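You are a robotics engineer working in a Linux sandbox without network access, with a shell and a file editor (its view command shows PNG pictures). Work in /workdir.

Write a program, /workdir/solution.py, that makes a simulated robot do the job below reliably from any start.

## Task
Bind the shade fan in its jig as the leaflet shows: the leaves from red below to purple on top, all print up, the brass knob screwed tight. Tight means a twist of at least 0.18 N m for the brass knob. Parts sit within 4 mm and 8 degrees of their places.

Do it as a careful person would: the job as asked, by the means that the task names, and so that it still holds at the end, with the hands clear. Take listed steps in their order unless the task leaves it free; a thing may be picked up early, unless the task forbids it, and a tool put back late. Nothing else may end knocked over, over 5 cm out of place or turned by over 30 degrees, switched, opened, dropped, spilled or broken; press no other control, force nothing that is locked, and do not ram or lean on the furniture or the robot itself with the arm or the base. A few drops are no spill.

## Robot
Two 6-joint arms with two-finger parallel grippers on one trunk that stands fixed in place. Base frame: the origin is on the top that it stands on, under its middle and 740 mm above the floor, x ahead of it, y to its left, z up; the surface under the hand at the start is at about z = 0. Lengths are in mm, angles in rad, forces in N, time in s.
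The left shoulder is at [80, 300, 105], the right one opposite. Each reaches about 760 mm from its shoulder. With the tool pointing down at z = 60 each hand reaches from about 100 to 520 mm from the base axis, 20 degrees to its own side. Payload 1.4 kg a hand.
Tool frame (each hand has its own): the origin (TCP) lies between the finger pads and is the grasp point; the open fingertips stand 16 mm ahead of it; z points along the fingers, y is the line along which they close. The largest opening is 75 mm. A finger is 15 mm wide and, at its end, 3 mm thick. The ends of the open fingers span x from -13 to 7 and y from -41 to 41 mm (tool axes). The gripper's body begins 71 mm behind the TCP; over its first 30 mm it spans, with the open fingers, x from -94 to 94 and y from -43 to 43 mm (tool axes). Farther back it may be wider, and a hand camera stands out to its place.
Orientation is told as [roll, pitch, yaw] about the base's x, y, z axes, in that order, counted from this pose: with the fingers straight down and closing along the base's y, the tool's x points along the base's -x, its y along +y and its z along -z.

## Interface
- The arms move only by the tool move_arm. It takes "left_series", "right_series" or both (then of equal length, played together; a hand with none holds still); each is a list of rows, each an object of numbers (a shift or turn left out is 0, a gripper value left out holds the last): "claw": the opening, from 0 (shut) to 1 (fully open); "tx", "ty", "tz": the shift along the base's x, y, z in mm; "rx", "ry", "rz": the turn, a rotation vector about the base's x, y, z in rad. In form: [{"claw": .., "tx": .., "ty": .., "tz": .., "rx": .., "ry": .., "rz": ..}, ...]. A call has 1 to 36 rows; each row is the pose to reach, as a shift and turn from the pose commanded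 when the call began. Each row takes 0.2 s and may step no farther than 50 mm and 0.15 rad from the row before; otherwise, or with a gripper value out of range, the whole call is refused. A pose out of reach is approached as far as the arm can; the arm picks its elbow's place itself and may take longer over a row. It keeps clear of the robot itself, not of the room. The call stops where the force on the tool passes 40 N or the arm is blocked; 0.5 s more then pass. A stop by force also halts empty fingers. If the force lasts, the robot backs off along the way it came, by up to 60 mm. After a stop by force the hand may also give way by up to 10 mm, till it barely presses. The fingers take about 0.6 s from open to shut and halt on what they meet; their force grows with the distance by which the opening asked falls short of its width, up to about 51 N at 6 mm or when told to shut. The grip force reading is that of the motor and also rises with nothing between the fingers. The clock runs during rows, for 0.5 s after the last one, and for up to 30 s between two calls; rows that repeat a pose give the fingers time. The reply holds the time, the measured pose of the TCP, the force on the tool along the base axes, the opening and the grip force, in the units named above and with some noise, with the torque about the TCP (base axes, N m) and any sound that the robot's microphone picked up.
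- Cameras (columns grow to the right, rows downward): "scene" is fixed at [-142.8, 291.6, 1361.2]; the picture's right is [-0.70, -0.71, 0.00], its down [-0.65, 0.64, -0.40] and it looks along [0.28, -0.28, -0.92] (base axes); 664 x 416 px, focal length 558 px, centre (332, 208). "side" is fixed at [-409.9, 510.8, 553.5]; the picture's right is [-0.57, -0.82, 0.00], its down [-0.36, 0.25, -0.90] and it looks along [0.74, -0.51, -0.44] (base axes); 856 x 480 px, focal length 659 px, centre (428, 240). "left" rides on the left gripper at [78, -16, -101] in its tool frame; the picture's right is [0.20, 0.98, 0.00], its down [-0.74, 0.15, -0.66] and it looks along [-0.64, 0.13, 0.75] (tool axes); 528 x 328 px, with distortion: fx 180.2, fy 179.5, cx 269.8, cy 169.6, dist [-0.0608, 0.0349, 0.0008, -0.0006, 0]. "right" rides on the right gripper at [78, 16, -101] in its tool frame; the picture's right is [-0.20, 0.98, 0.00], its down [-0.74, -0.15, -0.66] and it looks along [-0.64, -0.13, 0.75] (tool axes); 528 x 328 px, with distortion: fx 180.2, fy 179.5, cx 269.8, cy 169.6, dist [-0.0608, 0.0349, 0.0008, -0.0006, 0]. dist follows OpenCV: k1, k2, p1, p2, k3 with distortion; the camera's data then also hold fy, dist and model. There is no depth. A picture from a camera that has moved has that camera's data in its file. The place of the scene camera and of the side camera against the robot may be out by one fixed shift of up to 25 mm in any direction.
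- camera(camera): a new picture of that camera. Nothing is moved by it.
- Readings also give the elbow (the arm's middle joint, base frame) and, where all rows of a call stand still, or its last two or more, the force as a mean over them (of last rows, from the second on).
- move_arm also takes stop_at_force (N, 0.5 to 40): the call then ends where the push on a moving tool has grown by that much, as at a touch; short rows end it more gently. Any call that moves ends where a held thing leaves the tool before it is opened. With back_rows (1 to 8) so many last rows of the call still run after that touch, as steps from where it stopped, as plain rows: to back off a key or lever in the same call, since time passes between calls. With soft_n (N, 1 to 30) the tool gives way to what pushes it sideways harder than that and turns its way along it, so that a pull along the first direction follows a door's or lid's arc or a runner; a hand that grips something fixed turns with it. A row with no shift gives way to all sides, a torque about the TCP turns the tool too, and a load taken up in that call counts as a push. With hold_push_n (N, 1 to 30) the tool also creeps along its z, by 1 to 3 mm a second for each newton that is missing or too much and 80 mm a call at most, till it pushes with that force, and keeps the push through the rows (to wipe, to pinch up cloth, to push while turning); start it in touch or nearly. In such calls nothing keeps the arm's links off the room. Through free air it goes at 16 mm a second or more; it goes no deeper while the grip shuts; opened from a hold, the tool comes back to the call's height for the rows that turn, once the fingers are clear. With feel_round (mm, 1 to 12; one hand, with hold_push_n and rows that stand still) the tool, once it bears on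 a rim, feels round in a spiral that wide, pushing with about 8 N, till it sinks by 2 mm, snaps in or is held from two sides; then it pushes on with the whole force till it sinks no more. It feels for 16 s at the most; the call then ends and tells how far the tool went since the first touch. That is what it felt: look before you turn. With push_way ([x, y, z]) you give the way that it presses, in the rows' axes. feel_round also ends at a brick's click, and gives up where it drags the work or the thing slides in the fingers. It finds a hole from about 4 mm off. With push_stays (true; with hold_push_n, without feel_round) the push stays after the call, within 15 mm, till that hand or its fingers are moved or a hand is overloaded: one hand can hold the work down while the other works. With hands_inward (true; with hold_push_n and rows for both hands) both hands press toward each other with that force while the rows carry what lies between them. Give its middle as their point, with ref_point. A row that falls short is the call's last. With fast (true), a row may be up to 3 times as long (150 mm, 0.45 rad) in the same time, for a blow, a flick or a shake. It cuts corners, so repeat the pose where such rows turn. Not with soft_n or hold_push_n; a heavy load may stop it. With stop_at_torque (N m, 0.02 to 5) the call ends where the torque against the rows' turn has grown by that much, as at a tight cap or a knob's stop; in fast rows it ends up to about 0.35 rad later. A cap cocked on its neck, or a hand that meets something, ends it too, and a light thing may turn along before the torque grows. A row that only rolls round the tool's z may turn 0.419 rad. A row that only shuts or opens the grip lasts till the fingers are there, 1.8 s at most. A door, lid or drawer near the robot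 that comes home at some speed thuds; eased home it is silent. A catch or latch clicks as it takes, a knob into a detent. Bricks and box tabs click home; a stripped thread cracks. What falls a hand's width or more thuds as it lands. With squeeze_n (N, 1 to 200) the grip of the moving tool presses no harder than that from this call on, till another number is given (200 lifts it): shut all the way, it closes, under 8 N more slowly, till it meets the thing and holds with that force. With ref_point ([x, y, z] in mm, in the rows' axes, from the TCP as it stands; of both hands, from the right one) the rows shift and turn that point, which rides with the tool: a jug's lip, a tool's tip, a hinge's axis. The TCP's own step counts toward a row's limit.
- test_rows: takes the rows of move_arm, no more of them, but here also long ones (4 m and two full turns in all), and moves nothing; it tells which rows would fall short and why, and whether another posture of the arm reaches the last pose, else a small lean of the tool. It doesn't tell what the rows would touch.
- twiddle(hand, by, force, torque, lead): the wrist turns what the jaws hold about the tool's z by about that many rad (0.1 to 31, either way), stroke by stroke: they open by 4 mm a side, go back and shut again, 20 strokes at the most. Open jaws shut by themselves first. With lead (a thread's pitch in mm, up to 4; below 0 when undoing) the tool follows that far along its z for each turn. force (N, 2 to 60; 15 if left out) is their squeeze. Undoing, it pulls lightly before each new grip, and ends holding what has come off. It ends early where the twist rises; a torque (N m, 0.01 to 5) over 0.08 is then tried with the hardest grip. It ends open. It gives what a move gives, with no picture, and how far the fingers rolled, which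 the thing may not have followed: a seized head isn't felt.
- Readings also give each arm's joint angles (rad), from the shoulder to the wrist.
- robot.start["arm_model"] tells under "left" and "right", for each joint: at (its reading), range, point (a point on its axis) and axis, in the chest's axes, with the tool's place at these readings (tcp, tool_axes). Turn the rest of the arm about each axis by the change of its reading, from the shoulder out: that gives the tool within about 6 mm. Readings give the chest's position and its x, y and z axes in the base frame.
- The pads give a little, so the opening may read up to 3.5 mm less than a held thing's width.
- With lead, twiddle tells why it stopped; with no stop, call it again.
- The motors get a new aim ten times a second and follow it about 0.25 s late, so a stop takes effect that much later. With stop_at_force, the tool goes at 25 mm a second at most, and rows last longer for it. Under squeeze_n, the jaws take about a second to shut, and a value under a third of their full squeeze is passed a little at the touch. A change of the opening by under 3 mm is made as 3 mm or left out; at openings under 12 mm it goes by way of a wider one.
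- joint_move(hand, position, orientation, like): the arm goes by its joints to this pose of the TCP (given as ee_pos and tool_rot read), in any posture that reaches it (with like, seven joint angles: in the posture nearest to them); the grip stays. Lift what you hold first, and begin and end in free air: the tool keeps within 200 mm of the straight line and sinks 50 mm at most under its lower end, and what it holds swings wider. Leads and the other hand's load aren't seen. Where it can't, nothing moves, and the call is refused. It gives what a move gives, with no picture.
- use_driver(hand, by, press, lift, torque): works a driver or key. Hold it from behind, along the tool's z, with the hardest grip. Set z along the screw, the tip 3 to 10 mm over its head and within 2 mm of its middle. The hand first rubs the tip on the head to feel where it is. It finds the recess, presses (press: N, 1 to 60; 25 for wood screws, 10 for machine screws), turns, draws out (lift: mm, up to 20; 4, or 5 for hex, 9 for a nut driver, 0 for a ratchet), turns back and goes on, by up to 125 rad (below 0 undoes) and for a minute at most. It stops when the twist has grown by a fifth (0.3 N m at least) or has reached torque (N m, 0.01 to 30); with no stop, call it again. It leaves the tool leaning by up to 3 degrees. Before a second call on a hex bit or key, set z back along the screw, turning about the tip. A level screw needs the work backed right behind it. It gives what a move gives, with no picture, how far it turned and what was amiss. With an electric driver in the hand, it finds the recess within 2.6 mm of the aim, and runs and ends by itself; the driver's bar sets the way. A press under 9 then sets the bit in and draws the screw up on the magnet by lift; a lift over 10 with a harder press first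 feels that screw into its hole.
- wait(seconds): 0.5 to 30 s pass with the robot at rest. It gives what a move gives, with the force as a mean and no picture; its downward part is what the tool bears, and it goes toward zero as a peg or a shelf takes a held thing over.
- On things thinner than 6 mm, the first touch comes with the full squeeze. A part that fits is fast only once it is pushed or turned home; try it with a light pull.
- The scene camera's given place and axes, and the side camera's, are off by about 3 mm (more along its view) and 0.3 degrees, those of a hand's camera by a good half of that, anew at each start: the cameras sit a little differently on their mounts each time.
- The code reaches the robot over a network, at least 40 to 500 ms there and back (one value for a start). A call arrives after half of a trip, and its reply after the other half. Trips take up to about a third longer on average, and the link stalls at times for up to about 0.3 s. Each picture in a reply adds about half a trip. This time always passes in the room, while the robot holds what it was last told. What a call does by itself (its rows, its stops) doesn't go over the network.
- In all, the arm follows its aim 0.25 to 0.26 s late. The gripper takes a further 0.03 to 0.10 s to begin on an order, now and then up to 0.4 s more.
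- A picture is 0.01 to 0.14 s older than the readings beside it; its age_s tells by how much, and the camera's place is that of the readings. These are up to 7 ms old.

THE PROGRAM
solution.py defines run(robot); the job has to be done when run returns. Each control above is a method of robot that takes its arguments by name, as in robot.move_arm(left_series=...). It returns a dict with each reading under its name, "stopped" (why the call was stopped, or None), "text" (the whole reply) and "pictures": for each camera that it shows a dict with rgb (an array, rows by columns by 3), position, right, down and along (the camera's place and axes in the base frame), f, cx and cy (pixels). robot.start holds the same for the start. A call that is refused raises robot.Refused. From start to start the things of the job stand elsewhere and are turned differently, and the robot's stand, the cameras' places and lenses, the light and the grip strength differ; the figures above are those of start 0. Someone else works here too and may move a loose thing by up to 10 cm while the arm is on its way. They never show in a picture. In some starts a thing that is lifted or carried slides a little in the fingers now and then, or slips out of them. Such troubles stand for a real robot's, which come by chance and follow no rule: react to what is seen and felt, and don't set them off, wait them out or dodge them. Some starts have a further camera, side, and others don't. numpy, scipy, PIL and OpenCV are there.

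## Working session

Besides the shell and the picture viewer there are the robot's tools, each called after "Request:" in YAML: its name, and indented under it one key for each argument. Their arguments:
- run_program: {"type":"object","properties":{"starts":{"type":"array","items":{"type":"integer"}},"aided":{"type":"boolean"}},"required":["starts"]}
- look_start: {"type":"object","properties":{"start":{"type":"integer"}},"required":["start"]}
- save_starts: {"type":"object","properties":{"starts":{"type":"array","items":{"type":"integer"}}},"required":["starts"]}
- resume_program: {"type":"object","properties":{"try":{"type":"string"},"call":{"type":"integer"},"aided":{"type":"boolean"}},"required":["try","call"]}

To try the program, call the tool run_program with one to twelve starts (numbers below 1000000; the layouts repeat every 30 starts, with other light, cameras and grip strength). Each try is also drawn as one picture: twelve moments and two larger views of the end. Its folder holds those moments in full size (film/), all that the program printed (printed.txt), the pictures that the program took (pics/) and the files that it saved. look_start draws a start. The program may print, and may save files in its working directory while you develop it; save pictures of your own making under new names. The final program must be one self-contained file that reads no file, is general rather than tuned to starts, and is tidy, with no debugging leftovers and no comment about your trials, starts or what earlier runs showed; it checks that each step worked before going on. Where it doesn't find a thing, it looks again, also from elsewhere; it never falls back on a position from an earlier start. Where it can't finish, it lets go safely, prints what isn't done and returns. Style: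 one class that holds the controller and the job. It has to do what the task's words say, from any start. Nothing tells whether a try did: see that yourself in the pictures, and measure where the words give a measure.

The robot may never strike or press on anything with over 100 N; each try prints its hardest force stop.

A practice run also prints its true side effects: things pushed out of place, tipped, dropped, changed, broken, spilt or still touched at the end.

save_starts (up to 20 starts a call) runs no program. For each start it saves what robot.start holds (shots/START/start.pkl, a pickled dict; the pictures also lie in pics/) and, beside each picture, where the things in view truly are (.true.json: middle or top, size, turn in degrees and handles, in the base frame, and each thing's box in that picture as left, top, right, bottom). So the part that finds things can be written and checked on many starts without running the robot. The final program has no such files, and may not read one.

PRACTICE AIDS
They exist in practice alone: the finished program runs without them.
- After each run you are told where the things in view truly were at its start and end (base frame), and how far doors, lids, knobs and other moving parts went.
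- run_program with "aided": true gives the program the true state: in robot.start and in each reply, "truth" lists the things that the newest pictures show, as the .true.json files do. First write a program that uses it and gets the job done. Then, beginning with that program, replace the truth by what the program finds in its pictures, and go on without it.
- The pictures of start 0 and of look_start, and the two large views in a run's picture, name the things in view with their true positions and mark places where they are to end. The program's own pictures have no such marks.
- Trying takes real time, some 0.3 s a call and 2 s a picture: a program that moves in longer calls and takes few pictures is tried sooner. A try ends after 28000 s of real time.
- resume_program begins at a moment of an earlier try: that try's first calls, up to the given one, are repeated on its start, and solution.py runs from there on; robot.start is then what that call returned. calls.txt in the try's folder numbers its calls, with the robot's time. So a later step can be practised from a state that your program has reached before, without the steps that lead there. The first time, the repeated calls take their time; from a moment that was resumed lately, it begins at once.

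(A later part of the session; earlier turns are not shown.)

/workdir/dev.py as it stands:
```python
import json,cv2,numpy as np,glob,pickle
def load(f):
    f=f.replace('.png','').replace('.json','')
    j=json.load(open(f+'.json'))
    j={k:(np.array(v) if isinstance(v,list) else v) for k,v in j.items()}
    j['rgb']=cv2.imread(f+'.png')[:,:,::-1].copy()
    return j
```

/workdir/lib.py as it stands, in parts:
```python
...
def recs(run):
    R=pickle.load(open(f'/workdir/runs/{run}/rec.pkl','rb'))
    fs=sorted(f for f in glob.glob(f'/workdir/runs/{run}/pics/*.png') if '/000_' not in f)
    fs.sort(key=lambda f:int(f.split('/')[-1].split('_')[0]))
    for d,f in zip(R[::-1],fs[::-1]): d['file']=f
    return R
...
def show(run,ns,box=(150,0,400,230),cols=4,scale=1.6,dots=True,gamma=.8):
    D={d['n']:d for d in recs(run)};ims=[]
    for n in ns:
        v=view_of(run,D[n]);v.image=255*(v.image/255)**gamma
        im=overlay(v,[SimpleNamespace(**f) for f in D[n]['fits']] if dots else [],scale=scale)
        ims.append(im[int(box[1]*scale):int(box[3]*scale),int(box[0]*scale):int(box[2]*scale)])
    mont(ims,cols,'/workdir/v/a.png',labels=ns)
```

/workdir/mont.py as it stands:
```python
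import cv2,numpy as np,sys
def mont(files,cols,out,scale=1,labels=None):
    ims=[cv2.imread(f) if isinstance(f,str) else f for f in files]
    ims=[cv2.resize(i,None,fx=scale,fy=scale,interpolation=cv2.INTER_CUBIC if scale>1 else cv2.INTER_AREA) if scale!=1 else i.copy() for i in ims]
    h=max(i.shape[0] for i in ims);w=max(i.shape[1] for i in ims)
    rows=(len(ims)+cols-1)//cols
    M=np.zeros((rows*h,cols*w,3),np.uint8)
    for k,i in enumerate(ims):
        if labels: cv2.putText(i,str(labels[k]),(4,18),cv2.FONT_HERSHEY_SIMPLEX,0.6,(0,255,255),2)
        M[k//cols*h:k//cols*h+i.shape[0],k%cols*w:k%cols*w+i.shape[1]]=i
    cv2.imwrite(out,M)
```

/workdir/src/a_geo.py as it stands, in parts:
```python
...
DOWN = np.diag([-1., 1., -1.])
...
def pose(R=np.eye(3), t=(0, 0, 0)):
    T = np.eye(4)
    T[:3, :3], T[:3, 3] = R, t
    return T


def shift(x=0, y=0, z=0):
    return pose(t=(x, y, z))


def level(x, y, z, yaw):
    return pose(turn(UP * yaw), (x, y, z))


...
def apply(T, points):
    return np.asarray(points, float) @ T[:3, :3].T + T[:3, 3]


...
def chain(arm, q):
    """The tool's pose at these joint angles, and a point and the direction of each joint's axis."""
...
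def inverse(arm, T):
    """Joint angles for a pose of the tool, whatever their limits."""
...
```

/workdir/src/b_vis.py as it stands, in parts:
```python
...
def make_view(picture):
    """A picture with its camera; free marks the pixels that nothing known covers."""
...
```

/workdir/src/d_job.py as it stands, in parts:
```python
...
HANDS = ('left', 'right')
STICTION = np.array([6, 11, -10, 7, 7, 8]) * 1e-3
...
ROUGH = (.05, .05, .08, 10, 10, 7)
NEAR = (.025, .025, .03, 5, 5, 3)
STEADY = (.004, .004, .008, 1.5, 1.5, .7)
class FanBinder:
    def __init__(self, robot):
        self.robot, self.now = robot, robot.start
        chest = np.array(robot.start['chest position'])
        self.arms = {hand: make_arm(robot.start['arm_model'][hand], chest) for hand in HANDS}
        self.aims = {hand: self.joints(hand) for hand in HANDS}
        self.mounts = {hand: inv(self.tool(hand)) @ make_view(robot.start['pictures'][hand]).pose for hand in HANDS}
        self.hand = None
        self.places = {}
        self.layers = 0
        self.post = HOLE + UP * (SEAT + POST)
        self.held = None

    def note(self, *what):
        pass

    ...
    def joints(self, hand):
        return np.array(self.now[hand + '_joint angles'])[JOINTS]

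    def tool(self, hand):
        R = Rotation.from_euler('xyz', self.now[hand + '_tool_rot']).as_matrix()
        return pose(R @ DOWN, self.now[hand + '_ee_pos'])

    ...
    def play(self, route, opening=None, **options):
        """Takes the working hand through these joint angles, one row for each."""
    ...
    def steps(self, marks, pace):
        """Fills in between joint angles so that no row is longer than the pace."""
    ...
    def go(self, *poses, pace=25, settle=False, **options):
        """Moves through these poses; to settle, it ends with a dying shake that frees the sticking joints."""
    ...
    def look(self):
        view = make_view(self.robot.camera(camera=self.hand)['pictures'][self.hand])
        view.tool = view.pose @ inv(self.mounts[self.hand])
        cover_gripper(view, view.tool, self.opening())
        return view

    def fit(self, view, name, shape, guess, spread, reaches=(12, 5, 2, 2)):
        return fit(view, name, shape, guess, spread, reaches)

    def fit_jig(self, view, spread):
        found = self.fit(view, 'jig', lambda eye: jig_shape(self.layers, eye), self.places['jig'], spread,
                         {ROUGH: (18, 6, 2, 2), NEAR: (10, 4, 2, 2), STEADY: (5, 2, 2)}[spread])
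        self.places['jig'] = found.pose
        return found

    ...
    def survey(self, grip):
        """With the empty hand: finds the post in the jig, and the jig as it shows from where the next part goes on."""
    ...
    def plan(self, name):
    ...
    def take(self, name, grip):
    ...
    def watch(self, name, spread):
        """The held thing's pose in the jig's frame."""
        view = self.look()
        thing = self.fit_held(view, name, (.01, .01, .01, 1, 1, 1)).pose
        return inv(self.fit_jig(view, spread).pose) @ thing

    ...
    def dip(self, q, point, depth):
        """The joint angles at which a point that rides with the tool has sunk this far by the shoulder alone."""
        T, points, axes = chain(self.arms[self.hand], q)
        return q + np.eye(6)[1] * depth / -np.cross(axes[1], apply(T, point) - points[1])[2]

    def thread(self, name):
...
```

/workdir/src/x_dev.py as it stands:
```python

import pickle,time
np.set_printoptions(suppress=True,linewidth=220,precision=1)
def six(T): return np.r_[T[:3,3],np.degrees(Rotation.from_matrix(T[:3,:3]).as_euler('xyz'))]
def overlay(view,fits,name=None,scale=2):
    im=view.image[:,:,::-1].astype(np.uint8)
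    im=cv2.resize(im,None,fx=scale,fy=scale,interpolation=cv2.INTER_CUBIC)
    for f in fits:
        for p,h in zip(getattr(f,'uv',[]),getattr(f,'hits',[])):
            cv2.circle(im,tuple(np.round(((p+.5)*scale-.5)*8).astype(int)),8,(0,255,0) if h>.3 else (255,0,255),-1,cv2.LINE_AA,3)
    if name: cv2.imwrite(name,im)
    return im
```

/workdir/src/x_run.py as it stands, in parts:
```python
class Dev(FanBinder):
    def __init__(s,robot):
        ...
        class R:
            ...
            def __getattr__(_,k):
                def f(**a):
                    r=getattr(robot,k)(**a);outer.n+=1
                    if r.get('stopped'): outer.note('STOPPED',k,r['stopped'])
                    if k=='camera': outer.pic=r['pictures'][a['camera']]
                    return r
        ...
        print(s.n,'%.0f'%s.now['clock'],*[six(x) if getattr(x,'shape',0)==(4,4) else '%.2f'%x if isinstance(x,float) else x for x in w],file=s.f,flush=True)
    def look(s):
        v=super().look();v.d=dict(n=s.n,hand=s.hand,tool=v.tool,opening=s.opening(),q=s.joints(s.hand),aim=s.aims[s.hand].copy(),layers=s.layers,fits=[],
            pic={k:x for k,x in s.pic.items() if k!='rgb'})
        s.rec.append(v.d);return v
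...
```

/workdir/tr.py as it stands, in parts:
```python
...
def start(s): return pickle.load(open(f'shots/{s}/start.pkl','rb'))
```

Request:
resume_program:
  try: "009_start0"
  call: 249
  aided: true

```text
start 0: the program ran to its end; ended at 380 s after 25 calls; force stops 0; side effects: fan knob is still touched; picture: runs/010_start0/film.png
truly, at the start (base frame, mm): binding jig middle [237.0, -124.0, 32.0], turned 168.0 degrees; back cover middle [452.0, -86.0, 36.0], turned -94.0 degrees; red shade leaf middle [352.0, 118.0, 16.0], turned -93.0 degrees; orange shade leaf middle [362.0, -383.0, 16.0], turned -110.0 degrees; yellow shade leaf middle [223.0, -331.0, 16.0], turned -109.0 degrees; green shade leaf middle [278.0, 121.0, 16.0], turned -91.0 degrees; teal shade leaf middle [130.0, 126.0, 16.0], turned -90.0 degrees; blue shade leaf middle [293.0, -357.0, 16.0], turned -114.0 degrees; purple shade leaf middle [431.0, -409.0, 16.0], turned -112.0 degrees; front cover middle [204.0, 123.0, 16.0], turned -94.0 degrees; brass knob middle [328.0, 0.0, 7.0], turned -60.0 degrees; leaf rest middle [327.0, -370.0, 7.0], turned -111.0 degrees; tape cuttings box middle [575.0, 335.0, 35.0], turned -90.0 degrees; cover rest middle [452.0, -86.0, 7.0], turned -94.0 degrees; leaf rest middle [241.0, 122.0, 7.0], turned -92.0 degrees; leaflet middle [612.0, -141.0, 133.0], turned -91.0 degrees
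truly, at the end (base frame, mm): binding jig middle [237.0, -124.0, 32.0], turned 168.0 degrees; back cover middle [237.0, -125.0, 44.0], turned 168.0 degrees; red shade leaf middle [237.0, -124.0, 28.0], turned 167.0 degrees; orange shade leaf middle [236.0, -124.0, 32.0], turned 167.0 degrees; yellow shade leaf middle [238.0, -125.0, 36.0], turned 167.0 degrees; green shade leaf middle [236.0, -125.0, 40.0], turned 168.0 degrees; teal shade leaf middle [236.0, -124.0, 44.0], turned 167.0 degrees; blue shade leaf middle [237.0, -125.0, 47.0], turned 167.0 degrees; purple shade leaf middle [236.0, -125.0, 51.0], turned 167.0 degrees; front cover middle [237.0, -123.0, 55.0], turned 167.0 degrees; brass knob middle [303.0, -131.0, 81.0], turned 106.0 degrees; cover rest middle [452.0, -86.0, 7.0], turned -94.0 degrees; leaf rest middle [327.0, -370.0, 7.0], turned -111.0 degrees; leaf rest middle [241.0, 122.0, 7.0], turned -92.0 degrees; leaflet middle [612.0, -141.0, 133.0], turned -91.0 degrees
['arm_model', 'chest axes', 'chest position', 'clock', 'left_ee_pos', 'left_elbow', 'left_finger_force', 'left_ft_force', 'left_grip_width', 'left_joint angles', 'left_moment', 'left_tool_rot', 'pictures', 'right_ee_pos', 'right_elbow', 'right_finger_force', 'right_ft_force', 'right_grip_width', 'right_joint angles', 'right_moment', 'right_tool_rot', 'stopped', 'taken', 'text', 'truth']
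```

```bash
cd /workdir && cut -c1-170 runs/010_start0/log.txt && python3 -c "
from lib import *
R=recs('010_start0');ns=[d['n'] for d in R];print(ns)
show('010_start0',ns[:4]+ns[-2:],box=(150,0,400,230),cols=3,scale=2)
"
```

```text
0 343 PLAN right [  0.   0.  18. 180.   0. 150.]
2 346    fit knob [326.4   6.4   0.2  -0.3   0.2   0. ] d [-1.6  6.4  0.2 -0.3  0.2  0. ] 49 0.98
4 347    fit knob [327.6   4.3  -1.8   0.1   0.8  -0. ] d [ 1.1 -2.  -2.   0.4  0.6  0. ] 44 0.75
5 351 off [ 0.7  0.6 -2.5 -0.2 -0.   0.2]
6 352 width 27.20
8 354    fit knob [332.8   4.6 106.3   1.8   0.1  -0.1] d [ 3.7  0.5 -0.3  0.4  0.7  0. ] 28 0.88
8 354 held [ 3.9 -2.3 -2.7 -0.3 -0.8  0.2]
11 360    fit knob [ 303.8 -134.5   82.3   -0.5   -1.2  166.4] d [-0.4  0.1  0.4  0.   0.   0. ] 28 0.90
11 360    fit jig [ 236.8 -116.9    0.9   -1.1   -0.9  166.1] d [ 0.4 -0.4  0.1  0.  -0.1 -0.4] 59 0.31
11 360 over [-68.   -0.5  82.4   0.6  -0.3   0.3]
13 363    fit knob [ 301.8 -134.8   71.1   -1.    -1.4  166.1] d [-0.2  0.1  0.3  0.   0.   0. ] 28 0.92
13 363    fit jig [ 236.3 -116.9    1.    -1.1   -0.9  166.2] d [ 0.5  0.1  0.1  0.  -0.   0.1] 63 0.34
13 363 on [-2.1  0.4] 4.16 [ 0.3 71.6] [-66.8   0.4  71.2   0.1  -0.5  -0.1]
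15 366    fit knob [ 301.9 -133.5   72.    -0.9   -1.1  166. ] d [-0.1  0.1  0.2  0.   0.   0. ] 29 0.93
15 366    fit jig [ 236.2 -116.8    1.2   -1.1   -1.   166. ] d [ 0.1 -0.1  0.2  0.  -0.1 -0.2] 61 0.32
15 366 on [-1.8 -0.9] 4.92 [-1. 72.] [-66.6  -1.   71.9   0.1  -0.1  -0.1]
17 368    fit knob [ 301.7 -133.3   72.2   -0.9   -1.1  165.9] d [-0.1  0.1  0.2  0.   0.   0. ] 28 0.91
17 368    fit jig [ 236.5 -117.     1.2   -1.    -1.1  165.9] d [-0.3  0.1 -0.   0.  -0.1 -0.1] 62 0.33
17 368 on [-1.1 -1.3] 5.22 [-1.4 72.3] [-65.9  -1.3  72.2   0.1  -0.   -0. ]
19 371    fit knob [ 301.  -135.9   70.8   -0.6   -1.6  166. ] d [-0.1  0.1  0.2  0.   0.   0. ] 29 0.93
19 371    fit jig [ 236.6 -117.4    1.3   -1.1   -1.2  166. ] d [-0.2  0.4  0.1 -0.  -0.1  0.1] 64 0.34
19 371 on [-0.8  0.9] 3.89 [ 1.  71.4] [-65.5   1.1  70.9   0.4  -0.5  -0. ]
21 374    fit knob [ 301.9 -134.3   71.5   -1.    -1.2  166. ] d [-0.  -0.1 -0.   0.   0.   0. ] 28 0.92
21 374    fit jig [ 236.5 -116.7    1.4   -1.1   -1.2  166. ] d [ 0.3 -0.7  0.1 -0.  -0.1 -0. ] 61 0.33
21 374 on [-1.5 -0.1] 4.59 [ 0.  71.5] [-66.2  -0.1  71.6   0.1   0.1   0.1]
23 377    fit knob [ 302.3 -134.4   72.    -0.8   -1.4  166.1] d [-0.   0.1  0.   0.   0.   0. ] 29 0.93
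23 377    fit jig [ 236.6 -117.4    1.6   -1.1   -1.3  166.1] d [-0.3  0.6  0.2 -0.  -0.1  0.1] 66 0.35
23 377 on [-1.5 -0.5] 4.94 [-0.5 72.1] [-66.2  -0.6  71.9   0.3  -0.1   0. ]
25 380    fit knob [ 301.  -134.7   71.5   -0.7   -1.7  166.2] d [-0.   0.1  0.   0.   0.1  0. ] 29 0.93
25 380    fit jig [ 236.6 -117.1    1.6   -1.1   -1.3  166. ] d [ 0.  -0.2  0.1  0.  -0.  -0.1] 63 0.34
25 380 on [-0.3  0. ] 4.45 [ 0.3 71.8] [-65.    0.1  71.4   0.3  -0.3   0.2]
[2, 4, 8, 11, 13, 15, 17, 19, 21, 23, 25]
```

View /workdir/v/a.png

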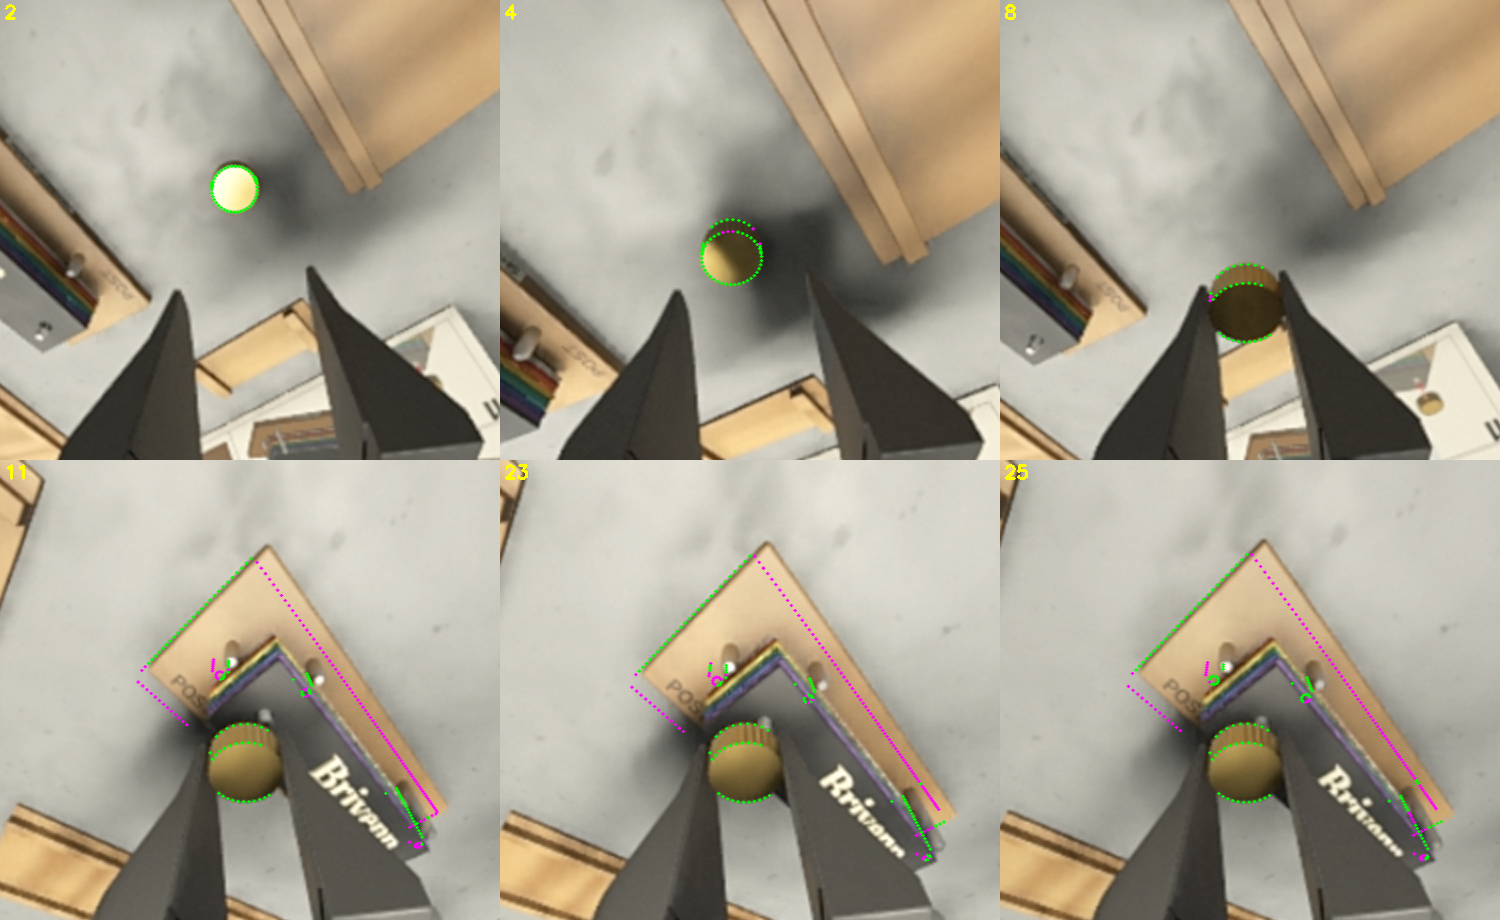

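```bash
cd /workdir && cat > src/x_knob.py <<'EOF'

def run(robot):
    s=Dev(robot);s.hand='right';s.layers=9
    st=pickle.load(open('/workdir/shots/0/start.pkl','rb'))
    d=pickle.load(open('/workdir/runs/009_start0/rec.pkl','rb'))[-1]
    s.aims['right']=d['aim'];s.places['jig']=d['fits'][-1]['pose'];s.post=np.array([-64.4,.8,67])
    s.places['knob']=level(328,0,0,0)
    try:
        hand,grip=s.plan('knob');s.note('PLAN',hand,grip)
        s.survey(shift(-64.4)@grip)
        s.take('knob',grip)
        s.thread('knob')
        pickle.dump(dict(aims=s.aims,places=s.places,post=s.post,held=s.held,mounts=s.mounts),open('state.pkl','wb'))
    finally: pickle.dump(s.rec,open('rec.pkl','wb'))
EOF
python3 - <<'EOF'
s=open('/workdir/src/d_job.py').read()
s=s.replace("""        self.mounts = {hand: inv(self.tool(hand)) @ make_view(robot.start['pictures'][hand]).pose for hand in HANDS}
""","""        self.mounts = {hand: inv(self.tool(hand)) @ make_view(robot.start['pictures'][hand]).pose for hand in HANDS
                       if hand in robot.start['pictures']}
""")
open('/workdir/src/d_job.py','w').write(s)
EOF
cat src/a_geo.py src/b_vis.py src/d_job.py src/x_dev.py src/x_run.py src/x_knob.py > solution.py; python3 -c "import solution"
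```

```text
(no output)
```

Request:
resume_program:
  try: "009_start0"
  call: 249
  aided: true

```text
start 0: the program ran to its end; ended at 385 s after 26 calls; force stops 0; side effects: fan knob is still touched; picture: runs/011_start0/film.png
truly, at the start (base frame, mm): binding jig middle [237.0, -124.0, 32.0], turned 168.0 degrees; back cover middle [452.0, -86.0, 36.0], turned -94.0 degrees; red shade leaf middle [352.0, 118.0, 16.0], turned -93.0 degrees; orange shade leaf middle [362.0, -383.0, 16.0], turned -110.0 degrees; yellow shade leaf middle [223.0, -331.0, 16.0], turned -109.0 degrees; green shade leaf middle [278.0, 121.0, 16.0], turned -91.0 degrees; teal shade leaf middle [130.0, 126.0, 16.0], turned -90.0 degrees; blue shade leaf middle [293.0, -357.0, 16.0], turned -114.0 degrees; purple shade leaf middle [431.0, -409.0, 16.0], turned -112.0 degrees; front cover middle [204.0, 123.0, 16.0], turned -94.0 degrees; brass knob middle [328.0, 0.0, 7.0], turned -60.0 degrees; leaf rest middle [327.0, -370.0, 7.0], turned -111.0 degrees; tape cuttings box middle [575.0, 335.0, 35.0], turned -90.0 degrees; cover rest middle [452.0, -86.0, 7.0], turned -94.0 degrees; leaf rest middle [241.0, 122.0, 7.0], turned -92.0 degrees; leaflet middle [612.0, -141.0, 133.0], turned -91.0 degrees
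truly, at the end (base frame, mm): binding jig middle [237.0, -124.0, 32.0], turned 168.0 degrees; back cover middle [237.0, -125.0, 44.0], turned 168.0 degrees; red shade leaf middle [237.0, -124.0, 28.0], turned 167.0 degrees; orange shade leaf middle [236.0, -124.0, 32.0], turned 167.0 degrees; yellow shade leaf middle [238.0, -125.0, 36.0], turned 167.0 degrees; green shade leaf middle [236.0, -125.0, 40.0], turned 168.0 degrees; teal shade leaf middle [236.0, -124.0, 44.0], turned 167.0 degrees; blue shade leaf middle [237.0, -125.0, 47.0], turned 167.0 degrees; purple shade leaf middle [236.0, -125.0, 51.0], turned 167.0 degrees; front cover middle [237.0, -123.0, 55.0], turned 167.0 degrees; brass knob middle [301.0, -139.0, 80.0], turned 106.0 degrees; cover rest middle [452.0, -86.0, 7.0], turned -94.0 degrees; leaf rest middle [327.0, -370.0, 7.0], turned -111.0 degrees; leaf rest middle [241.0, 122.0, 7.0], turned -92.0 degrees; leaflet middle [612.0, -141.0, 133.0], turned -91.0 degrees
```

```bash
cd /workdir && ls -d runs/011* && grep -v "fit knob" runs/011_start0/log.txt | cut -c1-150; tail -2 runs/011_start0/calls.txt
```

```text
runs/011_start0
0 343 PLAN right [  0.   0.  18. 180.   0. 150.]
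3 352    fit jig [ 234.4 -125.9    2.4   -0.4   -2.2  166.3] d [ 0.7  8.9  1.8  0.7 -1.4 -0.3] 185 0.79
5 353    fit jig [ 233.2 -126.2   -0.4    0.3   -1.5  166.5] d [ 1.   0.6 -2.8  0.7  0.6  0.2] 130 0.83
5 353    fit front cover [ 235.4 -126.4   53.8    0.4   -1.8  166.1] d [-0.8 -0.1  0.2  0.1 -0.3 -0.4] 92 0.67
5 353    fit post [ 296.8 -142.4   64.8    0.4   -1.8  166.1] d [ 1.4  0.8 -0.  -0.   0.  -0. ] 18 0.84
5 353 top [-0.8 -0.1 54.2  0.1 -0.3 -0.4] post [-63.8   1.1  66.9]
7 354    fit jig [ 234.9 -126.    -0.7   -0.3   -1.7  166.2] d [-1.6 -0.6 -0.3 -0.6 -0.1 -0.3] 125 0.85
12 364 off [ 0.3  0.9 -1.6 -0.1  0.   0. ]
13 366 width 27.20
15 368 held [ 2.7 -2.6 -2.1 -0.3 -1.   0. ]
18 374    fit jig [ 234.3 -125.4   -0.1   -0.3   -1.7  166.3] d [ 0.8 -0.5  0.5  0.  -0.   0.1] 147 0.79
18 374 over [-66.9   1.8  80.2   0.6  -0.3  -0.7]
20 377    fit jig [ 234.2 -125.3    0.    -0.3   -1.8  166.4] d [ 0.1 -0.   0.1 -0.  -0.1  0.1] 150 0.81
20 377 on [-0.9  0.1] 3.82 [-0. 71.] [-65.    0.5  70.7   0.4  -0.3  -0.5]
22 379    fit jig [ 234.4 -126.3    0.4   -0.2   -1.8  166.3] d [-0.4  1.   0.4  0.1 -0.  -0.1] 141 0.74
22 379 on [-1.3 -1.5] 4.99 [-1.1 72.1] [-65.5  -1.2  71.9   0.1  -0.2   0.1]
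24 382    fit jig [ 234.5 -126.5    0.6   -0.1   -1.9  166.4] d [-0.2  0.1  0.3  0.1 -0.   0. ] 144 0.78
24 382 on [-0.6 -1.3] 4.10 [-0.9 71.2] [-64.8  -0.9  71.    0.2  -0.2  -0.1]
26 385    fit jig [ 234.3 -126.     0.3   -0.2   -1.9  166.3] d [ 0.3 -0.4 -0.4 -0.1 -0.  -0. ] 152 0.82
26 385 on [-0.   0.4] 5.02 [ 0.7 72. ] [-64.2   0.7  71.9   0.4  -0.1  -0. ]
274 384.9 s move_arm
275 385.0 s camera
```

```bash
cd /workdir && cat > src/x_knob.py <<'EOF'

def run(robot):
    s=Dev(robot);s.hand='right';s.layers=9
    s.__dict__.update(pickle.load(open('/workdir/runs/011_start0/state.pkl','rb')))
    def tell(tag):
        r=s.now;s.note(tag,s.tool('right'),r['right_ft_force'],r['right_moment'],r['right_grip_width'],r['stopped'])
        print(tag,[l for l in r['text'].split('\n') if not l.startswith(('left','right','chest','clock'))])
    try:
        tell('start')
        point=apply(inv(s.held),(0,0,0))
        for depth in (6,3,3):
            lead = s.joints(s.hand)[1] - s.aims[s.hand][1] + STICTION[1] if depth==6 else 0
            s.play(s.steps([s.dip(s.aims[s.hand], point, depth) + np.eye(6)[1] * lead], 3))
            tell('dip');s.note('seen',s.watch('knob',STEADY))
        for k in range(3):
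            s.now=s.robot.twiddle(hand='right',by=12,force=15,lead=1.0,torque=.25);tell('twiddle')
            v=s.look()
            s.fit(v,'knob',knob_shape,s.places['jig']@shift(-64.4,0,62),(.03,.03,.001,2,2,5))
    finally: pickle.dump(s.rec,open('rec.pkl','wb'))
EOF
cat src/a_geo.py src/b_vis.py src/d_job.py src/x_dev.py src/x_run.py src/x_knob.py > solution.py; python3 -c "import solution"
```

```text
(no output)
```

Request:
resume_program:
  try: "011_start0"
  call: 275
  aided: true

```text
start 0: the program ran to its end; ended at 507 s after 12 calls; force stops 0; side effects: fan front is still touched; fan knob is still touched; picture: runs/012_start0/film.png
truly, at the start (base frame, mm): binding jig middle [237.0, -124.0, 32.0], turned 168.0 degrees; back cover middle [452.0, -86.0, 36.0], turned -94.0 degrees; red shade leaf middle [352.0, 118.0, 16.0], turned -93.0 degrees; orange shade leaf middle [362.0, -383.0, 16.0], turned -110.0 degrees; yellow shade leaf middle [223.0, -331.0, 16.0], turned -109.0 degrees; green shade leaf middle [278.0, 121.0, 16.0], turned -91.0 degrees; teal shade leaf middle [130.0, 126.0, 16.0], turned -90.0 degrees; blue shade leaf middle [293.0, -357.0, 16.0], turned -114.0 degrees; purple shade leaf middle [431.0, -409.0, 16.0], turned -112.0 degrees; front cover middle [204.0, 123.0, 16.0], turned -94.0 degrees; brass knob middle [328.0, 0.0, 7.0], turned -60.0 degrees; leaf rest middle [327.0, -370.0, 7.0], turned -111.0 degrees; tape cuttings box middle [575.0, 335.0, 35.0], turned -90.0 degrees; cover rest middle [452.0, -86.0, 7.0], turned -94.0 degrees; leaf rest middle [241.0, 122.0, 7.0], turned -92.0 degrees; leaflet middle [612.0, -141.0, 133.0], turned -91.0 degrees
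truly, at the end (base frame, mm): binding jig middle [237.0, -124.0, 32.0], turned 168.0 degrees; back cover middle [236.0, -123.0, 45.0], turned 167.0 degrees; red shade leaf middle [237.0, -125.0, 28.0], turned 168.0 degrees; orange shade leaf middle [236.0, -124.0, 32.0], turned 168.0 degrees; yellow shade leaf middle [237.0, -124.0, 36.0], turned 168.0 degrees; green shade leaf middle [236.0, -124.0, 40.0], turned 168.0 degrees; teal shade leaf middle [236.0, -124.0, 44.0], turned 168.0 degrees; blue shade leaf middle [237.0, -124.0, 48.0], turned 168.0 degrees; purple shade leaf middle [236.0, -124.0, 52.0], turned 168.0 degrees; front cover middle [235.0, -124.0, 56.0], turned 168.0 degrees; brass knob middle [299.0, -137.0, 69.0], turned 79.0 degrees; cover rest middle [452.0, -86.0, 7.0], turned -94.0 degrees; leaf rest middle [327.0, -370.0, 7.0], turned -111.0 degrees; leaf rest middle [241.0, 122.0, 7.0], turned -92.0 degrees; leaflet middle [612.0, -141.0, 133.0], turned -91.0 degrees
start ['taken']
dip []
dip []
dip []
twiddle ['fingers rolled: 9.948', 'strokes: 4']
twiddle ['fingers rolled: 3.142', 'strokes: 2', 'stopped: the grip shut on nothing']
twiddle ['fingers rolled: 0.0', 'strokes: 0', 'stopped: the jaws are shut, and hold nothing']
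```

```bash
cd /workdir && cut -c1-170 runs/012_start0/log.txt; cat runs/012_start0/printed.txt | cut -c1-600
```

```text
0 385 start [ 301.5 -142.6   89.2  178.8    2.5  -43.7] [0.9, 1.0, -0.3] [-0.03, 0.0, 0.0] 27.20 None
1 386 dip [ 301.4 -143.    83.5  177.6    2.6  -43.7] [-0.3, -1.0, -1.1] [-0.03, -0.01, 0.0] 27.20 None
2 386    fit knob [ 298.2 -143.3   64.4    1.2   -2.7  166.3] d [-0.  -0.   0.1  0.   0.  -0. ] 27 0.84
2 386    fit jig [ 234.4 -126.6    0.6   -0.2   -1.9  166.3] d [-0.3  0.5  0.3  0.1  0.  -0. ] 144 0.76
2 386 seen [-63.8   1.   65.9   1.4  -0.8  -0. ]
3 387 dip [ 301.2 -143.2   82.1  177.     2.7  -43.8] [-1.0, -0.9, 0.5] [0.02, 0.0, 0.0] 27.20 None
4 387    fit knob [ 297.9 -144.    63.3    1.7   -3.   166.3] d [-0.   0.   0.1  0.   0.  -0. ] 26 0.81
4 387    fit jig [ 234.2 -127.2    0.6   -0.1   -1.8  166.3] d [ 0.1  0.6 -0.   0.1  0.  -0. ] 143 0.76
4 387 seen [-63.9   1.1  64.9   1.8  -1.1   0. ]
5 388 dip [ 301.2 -142.9   82.   177.     2.7  -43.7] [-1.0, 0.0, 2.2] [0.05, 0.01, 0.03] 27.20 None
6 388    fit knob [ 298.  -143.7   63.2    1.8   -3.   166.3] d [-0.  0.  0.  0.  0. -0.] 26 0.81
6 388    fit jig [ 234.2 -126.9    0.5   -0.    -1.8  166.3] d [ 0.1 -0.3 -0.1  0.1  0.   0. ] 144 0.77
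6 388 seen [-64.    1.1  64.8   1.8  -1.2  -0. ]
7 450 twiddle [ 299.9 -135.2   76.3 -175.1   -0.5  110.1] [0.8, 0.6, 0.3] [0.0, 0.04, 0.02] 75.00 None
8 450    fit knob [ 301.1 -138.    58.3    0.3   -1.3  166.3] d [-1.4 -5.1 -2.   0.3  0.6  0. ] 48 0.80
9 450 STOPPED twiddle the grip shut on nothing
9 504 twiddle [ 299.2 -134.5   72.3  176.1    1.2  -68.2] [1.2, 0.7, 0.2] [0.04, -0.1, -0.04] 37.60 the grip shut on nothing
10 504    fit knob [ 293.8 -140.6   60.1    0.7   -1.3  166.3] d [ 5.1 -0.8 -0.4  0.8  0.6  0. ] 35 0.84
11 504 STOPPED twiddle the jaws are shut, and hold nothing
11 507 twiddle [ 299.3 -133.8   72.6  176.4    1.3  -68.6] [0.8, -0.1, 1.2] [0.01, -0.1, -0.08] 37.20 the jaws are shut, and hold nothing
12 507    fit knob [ 294.1 -140.2   60.8    1.1   -1.   166.3] d [ 5.  -1.3  0.2  1.1  0.8  0. ] 34 0.81
start ['taken']
dip []
dip []
dip []
twiddle ['fingers rolled: 9.948', 'strokes: 4']
twiddle ['fingers rolled: 3.142', 'strokes: 2', 'stopped: the grip shut on nothing']
twiddle ['fingers rolled: 0.0', 'strokes: 0', 'stopped: the jaws are shut, and hold nothing']
```

```bash
cd /workdir && tail -14 runs/012_start0/calls.txt; python3 -c "
from lib import *
show('012_start0',[6,8,10,12],box=(130,40,420,260),cols=2,scale=2.4,dots=False)
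"
```

```text
274 384.9 s move_arm
275 385.0 s camera
276 386.2 s move_arm
277 386.3 s camera
278 387.4 s move_arm
279 387.5 s camera
280 388.5 s move_arm
281 388.6 s camera
282 450.5 s twiddle
283 450.6 s camera
284 504.5 s twiddle
285 504.5 s camera
286 506.7 s twiddle
287 506.8 s camera
```

View /workdir/v/a.png

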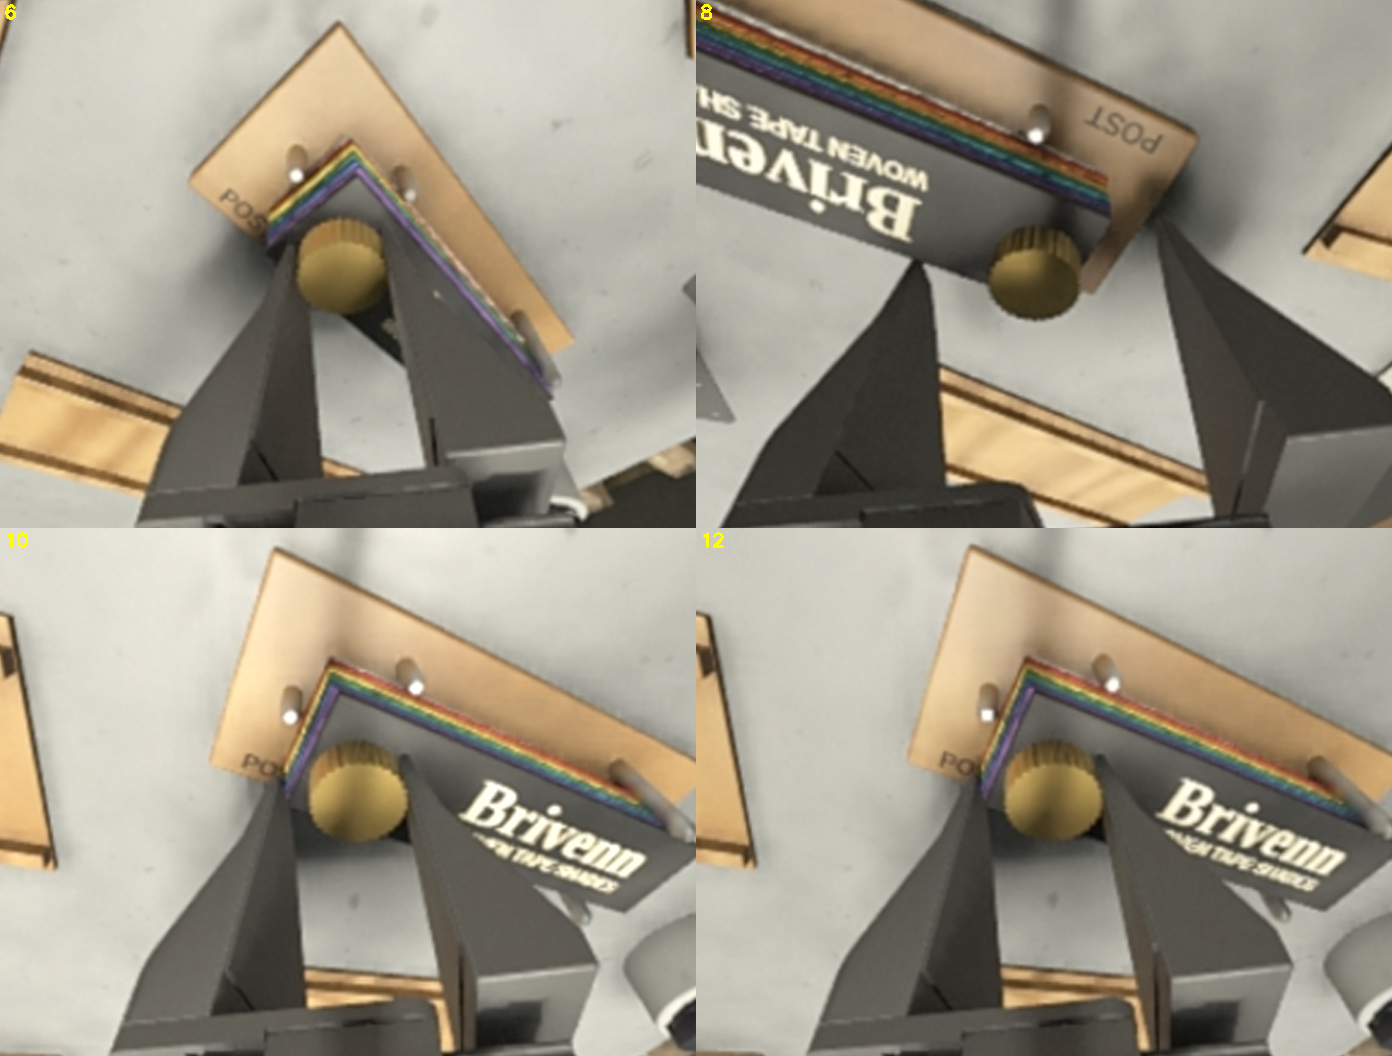

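```bash
cd /workdir
cat > src/x_knob.py <<'EOF'

def run(robot):
    s=Dev(robot);s.hand='right';s.layers=9
    s.__dict__.update(pickle.load(open('/workdir/runs/011_start0/state.pkl','rb')))
    arm=s.arms['right']
    def tell(tag):
        r=s.now;s.note(tag,s.tool('right'),'J6 %.2f'%s.joints('right')[5],r['right_ft_force'],r['right_moment'],r['right_grip_width'],r['stopped'],
           [l for l in r['text'].split('\n') if not l.startswith(('left','right','chest','clock'))])
    def known():
        T=shift(z=12)@s.tool('right')
        s.now=s.robot.joint_move(hand='right',position=T[:3,3].tolist(),orientation=Rotation.from_matrix(T[:3,:3]@DOWN).as_euler('xyz').tolist())
        s.aims['right']=inverse(arm,T)
    try:
        tell('start');known();tell('known')
        T,p,ax=chain(arm,s.aims['right']);way=np.sign(ax[5]@T[:3,2]);s.note('way',way,arm.range[5])
        def over(yaw,z): return s.places['jig']@level(s.post[0],s.post[1],z+16,yaw)@pose(DOWN)
        yaw=min(np.arange(0,6.3,.05),key=lambda a:abs(inverse(arm,over(a,63))[5]+way*1.7))
        knob=62
        for k in range(16):
            s.go(over(yaw,80),pace=40)
            v=s.look();s.fit_jig(v,ROUGH if k==0 else NEAR)
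            f=s.fit(v,'knob',knob_shape,s.places['jig']@shift(*s.post[:2],knob),(.01,.01,.001,.7,.7,3),(5,2,2))
            knob=(inv(s.places['jig'])@f.pose)[2,3];s.note('KNOB',inv(s.places['jig'])@f.pose,[ (t['centre'],t['yaw']) for t in s.robot_truth() if 'knob' in t['name'] or 'jig' in t['name']])
            s.go(over(yaw,max(knob+1,62)),pace=12,settle=True,opening=45)
            tell('before')
            s.now=s.robot.twiddle(hand='right',by=3.1,force=15,lead=1.0,torque=.3);tell('twiddle')
            stop=s.now['stopped']
            known()
            if stop: break
        pickle.dump(dict(aims=s.aims,places=s.places,post=s.post,held=s.held,mounts=s.mounts),open('state.pkl','wb'))
    finally: pickle.dump(s.rec,open('rec.pkl','wb'))
EOF
python3 - <<'EOF'
s=open('/workdir/src/x_run.py').read()
s=s.replace("if k=='camera': outer.pic=r['pictures'][a['camera']]","if k=='camera': outer.pic=r['pictures'][a['camera']];outer.truth=r.get('truth',[])")
s=s.replace("    def look(s):","    def robot_truth(s): return s.truth\n    def look(s):")
open('/workdir/src/x_run.py','w').write(s)
EOF
cat src/a_geo.py src/b_vis.py src/d_job.py src/x_dev.py src/x_run.py src/x_knob.py > solution.py; python3 -c "import solution"
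```

```text
(no output)
```

Request:
resume_program:
  try: "012_start0"
  call: 283
  aided: true

```text
start 0: the program ran to its end; ended at 757 s after 81 calls; force stops 0; side effects: none; picture: runs/013_start0/film.png
truly, at the start (base frame, mm): binding jig middle [237.0, -124.0, 32.0], turned 168.0 degrees; back cover middle [452.0, -86.0, 36.0], turned -94.0 degrees; red shade leaf middle [352.0, 118.0, 16.0], turned -93.0 degrees; orange shade leaf middle [362.0, -383.0, 16.0], turned -110.0 degrees; yellow shade leaf middle [223.0, -331.0, 16.0], turned -109.0 degrees; green shade leaf middle [278.0, 121.0, 16.0], turned -91.0 degrees; teal shade leaf middle [130.0, 126.0, 16.0], turned -90.0 degrees; blue shade leaf middle [293.0, -357.0, 16.0], turned -114.0 degrees; purple shade leaf middle [431.0, -409.0, 16.0], turned -112.0 degrees; front cover middle [204.0, 123.0, 16.0], turned -94.0 degrees; brass knob middle [328.0, 0.0, 7.0], turned -60.0 degrees; leaf rest middle [327.0, -370.0, 7.0], turned -111.0 degrees; tape cuttings box middle [575.0, 335.0, 35.0], turned -90.0 degrees; cover rest middle [452.0, -86.0, 7.0], turned -94.0 degrees; leaf rest middle [241.0, 122.0, 7.0], turned -92.0 degrees; leaflet middle [612.0, -141.0, 133.0], turned -91.0 degrees
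truly, at the end (base frame, mm): binding jig middle [237.0, -124.0, 32.0], turned 168.0 degrees; back cover middle [236.0, -124.0, 44.0], turned 167.0 degrees; red shade leaf middle [237.0, -124.0, 28.0], turned 167.0 degrees; orange shade leaf middle [236.0, -124.0, 32.0], turned 168.0 degrees; yellow shade leaf middle [237.0, -125.0, 36.0], turned 167.0 degrees; green shade leaf middle [236.0, -125.0, 40.0], turned 167.0 degrees; teal shade leaf middle [236.0, -124.0, 44.0], turned 168.0 degrees; blue shade leaf middle [237.0, -124.0, 48.0], turned 167.0 degrees; purple shade leaf middle [236.0, -124.0, 52.0], turned 167.0 degrees; front cover middle [236.0, -124.0, 56.0], turned 168.0 degrees; brass knob middle [298.0, -138.0, 64.0], turned 30.0 degrees; cover rest middle [452.0, -86.0, 7.0], turned -94.0 degrees; leaf rest middle [327.0, -370.0, 7.0], turned -111.0 degrees; leaf rest middle [241.0, 122.0, 7.0], turned -92.0 degrees; leaflet middle [612.0, -141.0, 133.0], turned -91.0 degrees
```

```bash
cd /workdir && grep -v "   fit" runs/013_start0/log.txt | cut -c1-230; cat runs/013_start0/printed.txt | cut -c1-600
```

```text
0 451 start [ 300.1 -135.3   76.4 -175.1   -0.5  110.1] J6 1.66 [1.8, 1.2, 0.7] [-0.03, 0.01, 0.02] 75.00 None ['taken']
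1 452 known [ 298.1 -136.3   83.8 -174.2   -0.4  110.2] J6 1.66 [0.1, -0.7, -1.2] [-0.01, -0.02, 0.01] 75.00 None []
1 452 way 1.00 [-2.1  2.1]
3 458 KNOB [-62.8   0.8  62.4   0.2   0.3   0. ] [([237.0, -124.0, 32.0], 168.0), ([299.0, -138.0, 69.0], -102.0)]
4 460 before [ 297.9 -143.2   77.6  179.3    2.3  -41.2] J6 -1.71 [-0.6, -0.4, 0.6] [-0.01, 0.01, 0.0] 44.80 None []
5 470 twiddle [ 298.8 -135.9   79.  -179.9   -2.5  141.7] J6 1.11 [0.6, 1.0, -0.3] [0.03, 0.03, 0.01] 42.60 None ['fingers rolled: 3.107', 'strokes: 2']
8 476 KNOB [-62.9   1.4  62.5  -0.    0.2  -0. ] [([237.0, -124.0, 32.0], 168.0), ([298.0, -138.0, 68.0], 85.0)]
9 478 before [ 297.3 -141.9   77.4  179.4    1.9  -41.1] J6 -1.70 [0.2, 0.0, 0.4] [0.01, 0.0, 0.02] 45.60 None []
10 488 twiddle [ 297.  -137.2   77.1 -179.3   -2.1  141.8] J6 1.11 [0.9, 0.7, 0.2] [-0.02, 0.0, 0.03] 42.40 None ['fingers rolled: 3.107', 'strokes: 2']
13 494 KNOB [-62.7   1.2  61.2   0.    0.3   0. ] [([237.0, -124.0, 32.0], 168.0), ([298.0, -138.0, 68.0], -85.0)]
14 496 before [ 297.5 -141.5   76.6  179.2    1.7  -41. ] J6 -1.70 [-0.3, -0.1, -0.3] [-0.01, -0.02, 0.0] 45.60 None []
15 506 twiddle [ 298.6 -137.6   76.9 -179.5   -1.8  142. ] J6 1.11 [0.7, 0.8, 1.2] [0.02, -0.02, 0.04] 41.80 None ['fingers rolled: 3.107', 'strokes: 2']
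18 512 KNOB [-62.9   1.4  60.7  -0.    0.2  -0. ] [([237.0, -124.0, 32.0], 168.0), ([298.0, -138.0, 67.0], 103.0)]
19 514 before [ 297.4 -141.3   75.9  178.9    1.4  -40.9] J6 -1.70 [-0.1, 0.0, 0.5] [0.01, -0.01, -0.01] 44.80 None []
20 524 twiddle [ 299.1 -136.7   76.9 -179.4   -1.6  141.8] J6 1.12 [0.3, 0.2, -0.1] [0.03, 0.01, 0.01] 42.20 None ['fingers rolled: 3.107', 'strokes: 2']
23 530 KNOB [-62.8   1.4  60.4  -0.    0.1  -0. ] [([237.0, -124.0, 32.0], 168.0), ([298.0, -138.0, 67.0], -71.0)]
24 532 before [ 296.3 -142.5   74.4  178.5    1.6  -41. ] J6 -1.70 [0.1, 0.2, -0.6] [-0.02, 0.01, -0.02] 45.20 None []
25 542 twiddle [ 298.6 -136.4   75.7 -179.2   -1.6  141.9] J6 1.12 [-0.4, 0.2, 1.3] [0.0, -0.02, 0.04] 42.80 None ['fingers rolled: 3.107', 'strokes: 2']
28 548 KNOB [-62.7   1.3  59.5  -0.1   0.1  -0. ] [([237.0, -124.0, 32.0], 168.0), ([298.0, -138.0, 66.0], 118.0)]
29 551 before [ 297.3 -143.5   75.4  178.5    1.4  -41. ] J6 -1.70 [-2.0, 0.1, -0.3] [0.01, 0.01, 0.0] 45.60 None []
30 560 twiddle [ 298.5 -136.4   76.8 -179.3   -1.7  142.1] J6 1.11 [1.0, 0.9, 0.6] [0.02, 0.0, 0.02] 42.20 None ['fingers rolled: 3.107', 'strokes: 2']
33 566 KNOB [-62.7   1.3  59.4   0.    0.2   0. ] [([237.0, -124.0, 32.0], 168.0), ([298.0, -138.0, 66.0], -54.0)]
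34 569 before [ 297.4 -142.    75.2  178.7    1.7  -41. ] J6 -1.70 [-0.6, -0.4, -1.3] [0.04, 0.0, 0.02] 45.20 None []
35 578 twiddle [ 298.1 -136.1   76.7 -179.2   -1.7  142. ] J6 1.11 [0.4, 1.2, -0.3] [-0.02, -0.02, -0.01] 41.80 None ['fingers rolled: 3.107', 'strokes: 2']
38 584 KNOB [-62.6   1.2  58.6  -0.    0.2  -0. ] [([237.0, -124.0, 32.0], 168.0), ([298.0, -138.0, 65.0], 131.0)]
39 587 before [ 297.8 -143.7   76.4  178.7    1.6  -41.3] J6 -1.70 [0.1, 0.3, 0.1] [0.02, 0.0, 0.02] 44.80 None []
40 596 twiddle [ 297.  -135.1   77.2 -179.    -1.6  141.9] J6 1.12 [0.3, 1.3, 0.7] [-0.03, 0.01, 0.03] 42.20 None ['fingers rolled: 3.107', 'strokes: 2']
43 602 KNOB [-62.7   1.2  58.3  -0.    0.2  -0. ] [([237.0, -124.0, 32.0], 168.0), ([298.0, -138.0, 65.0], -44.0)]
44 605 before [ 297.5 -142.6   75.8  178.8    1.8  -40.9] J6 -1.71 [0.2, -0.3, 1.0] [0.03, 0.0, -0.02] 45.20 None []
45 614 twiddle [ 297.9 -137.8   76.3 -179.    -2.   141.6] J6 1.12 [1.0, 0.7, -0.4] [-0.02, -0.02, 0.03] 42.40 None ['fingers rolled: 3.107', 'strokes: 2']
48 620 KNOB [-62.9   1.3  57.7  -0.1   0.1  -0. ] [([237.0, -124.0, 32.0], 168.0), ([298.0, -138.0, 64.0], 140.0)]
49 623 before [ 296.8 -141.2   75.3  178.7    1.5  -40.8] J6 -1.70 [1.3, -0.3, -0.3] [0.01, 0.0, -0.02] 45.60 None []
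50 632 twiddle [ 299.9 -138.5   76.1 -179.3   -1.4  142.4] J6 1.10 [0.4, 1.3, 0.8] [0.03, -0.02, 0.01] 43.20 None ['fingers rolled: 3.107', 'strokes: 2']
53 638 KNOB [-62.9   0.6  57.8   0.    0.1   0. ] [([237.0, -124.0, 32.0], 168.0), ([299.0, -138.0, 64.0], 43.0)]
54 641 before [ 297.5 -141.8   75.3  178.7    1.5  -41.1] J6 -1.70 [0.8, 0.4, -0.2] [0.04, 0.01, 0.04] 46.00 None []
55 653 twiddle [ 299.9 -138.7   76.3 -179.2   -1.6  142.4] J6 1.10 [-0.3, 0.6, 0.4] [0.04, -0.04, 0.04] 43.20 None ['fingers rolled: 3.107', 'strokes: 2']
58 659 KNOB [-63.    0.6  57.9   0.    0.1   0. ] [([237.0, -124.0, 32.0], 168.0), ([299.0, -138.0, 64.0], 36.0)]
59 662 before [ 296.7 -141.6   76.6  178.7    1.6  -41. ] J6 -1.70 [0.2, 0.7, -0.1] [0.02, -0.02, -0.01] 43.20 None []
60 674 twiddle [ 298.4 -138.1   77.2 -179.4   -2.2  142.3] J6 1.10 [-0.4, 0.1, -0.4] [0.0, -0.01, 0.01] 42.20 None ['fingers rolled: 3.107', 'strokes: 2']
63 681 KNOB [-62.8   1.3  57.5  -0.1   0.1  -0. ] [([237.0, -124.0, 32.0], 168.0), ([298.0, -138.0, 64.0], 33.0)]
64 684 before [ 297.6 -143.1   76.8  178.8    1.3  -41.2] J6 -1.70 [0.0, -0.2, -0.4] [-0.01, -0.04, 0.03] 45.20 None []
65 695 twiddle [ 297.1 -137.6   77.7 -179.3   -1.9  142.4] J6 1.10 [0.5, 0.8, 0.5] [0.01, 0.04, 0.05] 42.40 None ['fingers rolled: 3.107', 'strokes: 2']
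68 701 KNOB [-62.8   1.2  57.6  -0.1   0.1  -0. ] [([237.0, -124.0, 32.0], 168.0), ([298.0, -138.0, 64.0], 32.0)]
69 704 before [ 298.3 -141.2   76.3  178.9    1.5  -40.8] J6 -1.70 [0.9, 1.3, 0.3] [0.0, 0.0, 0.02] 45.40 None []
70 716 twiddle [ 298.5 -137.2   77.  -179.2   -1.7  142.5] J6 1.10 [0.2, 1.4, -0.3] [0.03, 0.01, 0.03] 42.40 None ['fingers rolled: 3.107', 'strokes: 2']
73 721 KNOB [-62.8   1.4  57.4  -0.1   0.1  -0. ] [([237.0, -124.0, 32.0], 168.0), ([298.0, -138.0, 64.0], 32.0)]
74 724 before [ 297.1 -142.4   75.5  178.7    1.4  -41. ] J6 -1.70 [0.1, -0.2, -0.7] [-0.01, 0.03, 0.01] 45.60 None []
75 736 twiddle [ 302.5 -141.7   76.3 -179.1   -0.4  141.9] J6 1.11 [0.5, 0.0, 0.6] [-0.05, -0.01, -0.01] 42.80 None ['fingers rolled: 3.107', 'strokes: 2']
78 742 KNOB [-63.    0.6  57.9   0.1   0.1   0. ] [([237.0, -124.0, 32.0], 168.0), ([299.0, -138.0, 64.0], 31.0)]
79 745 before [ 298.1 -141.1   76.3  179.2    1.6  -41.1] J6 -1.70 [0.9, 0.8, 1.0] [-0.04, 0.0, -0.02] 45.80 None []
80 756 twiddle [ 297.2 -136.8   76.4 -179.6   -2.3  142.4] J6 1.10 [1.1, 1.0, -0.9] [0.06, 0.01, 0.05] 42.60 None ['fingers rolled: 3.107', 'strokes: 2']
```

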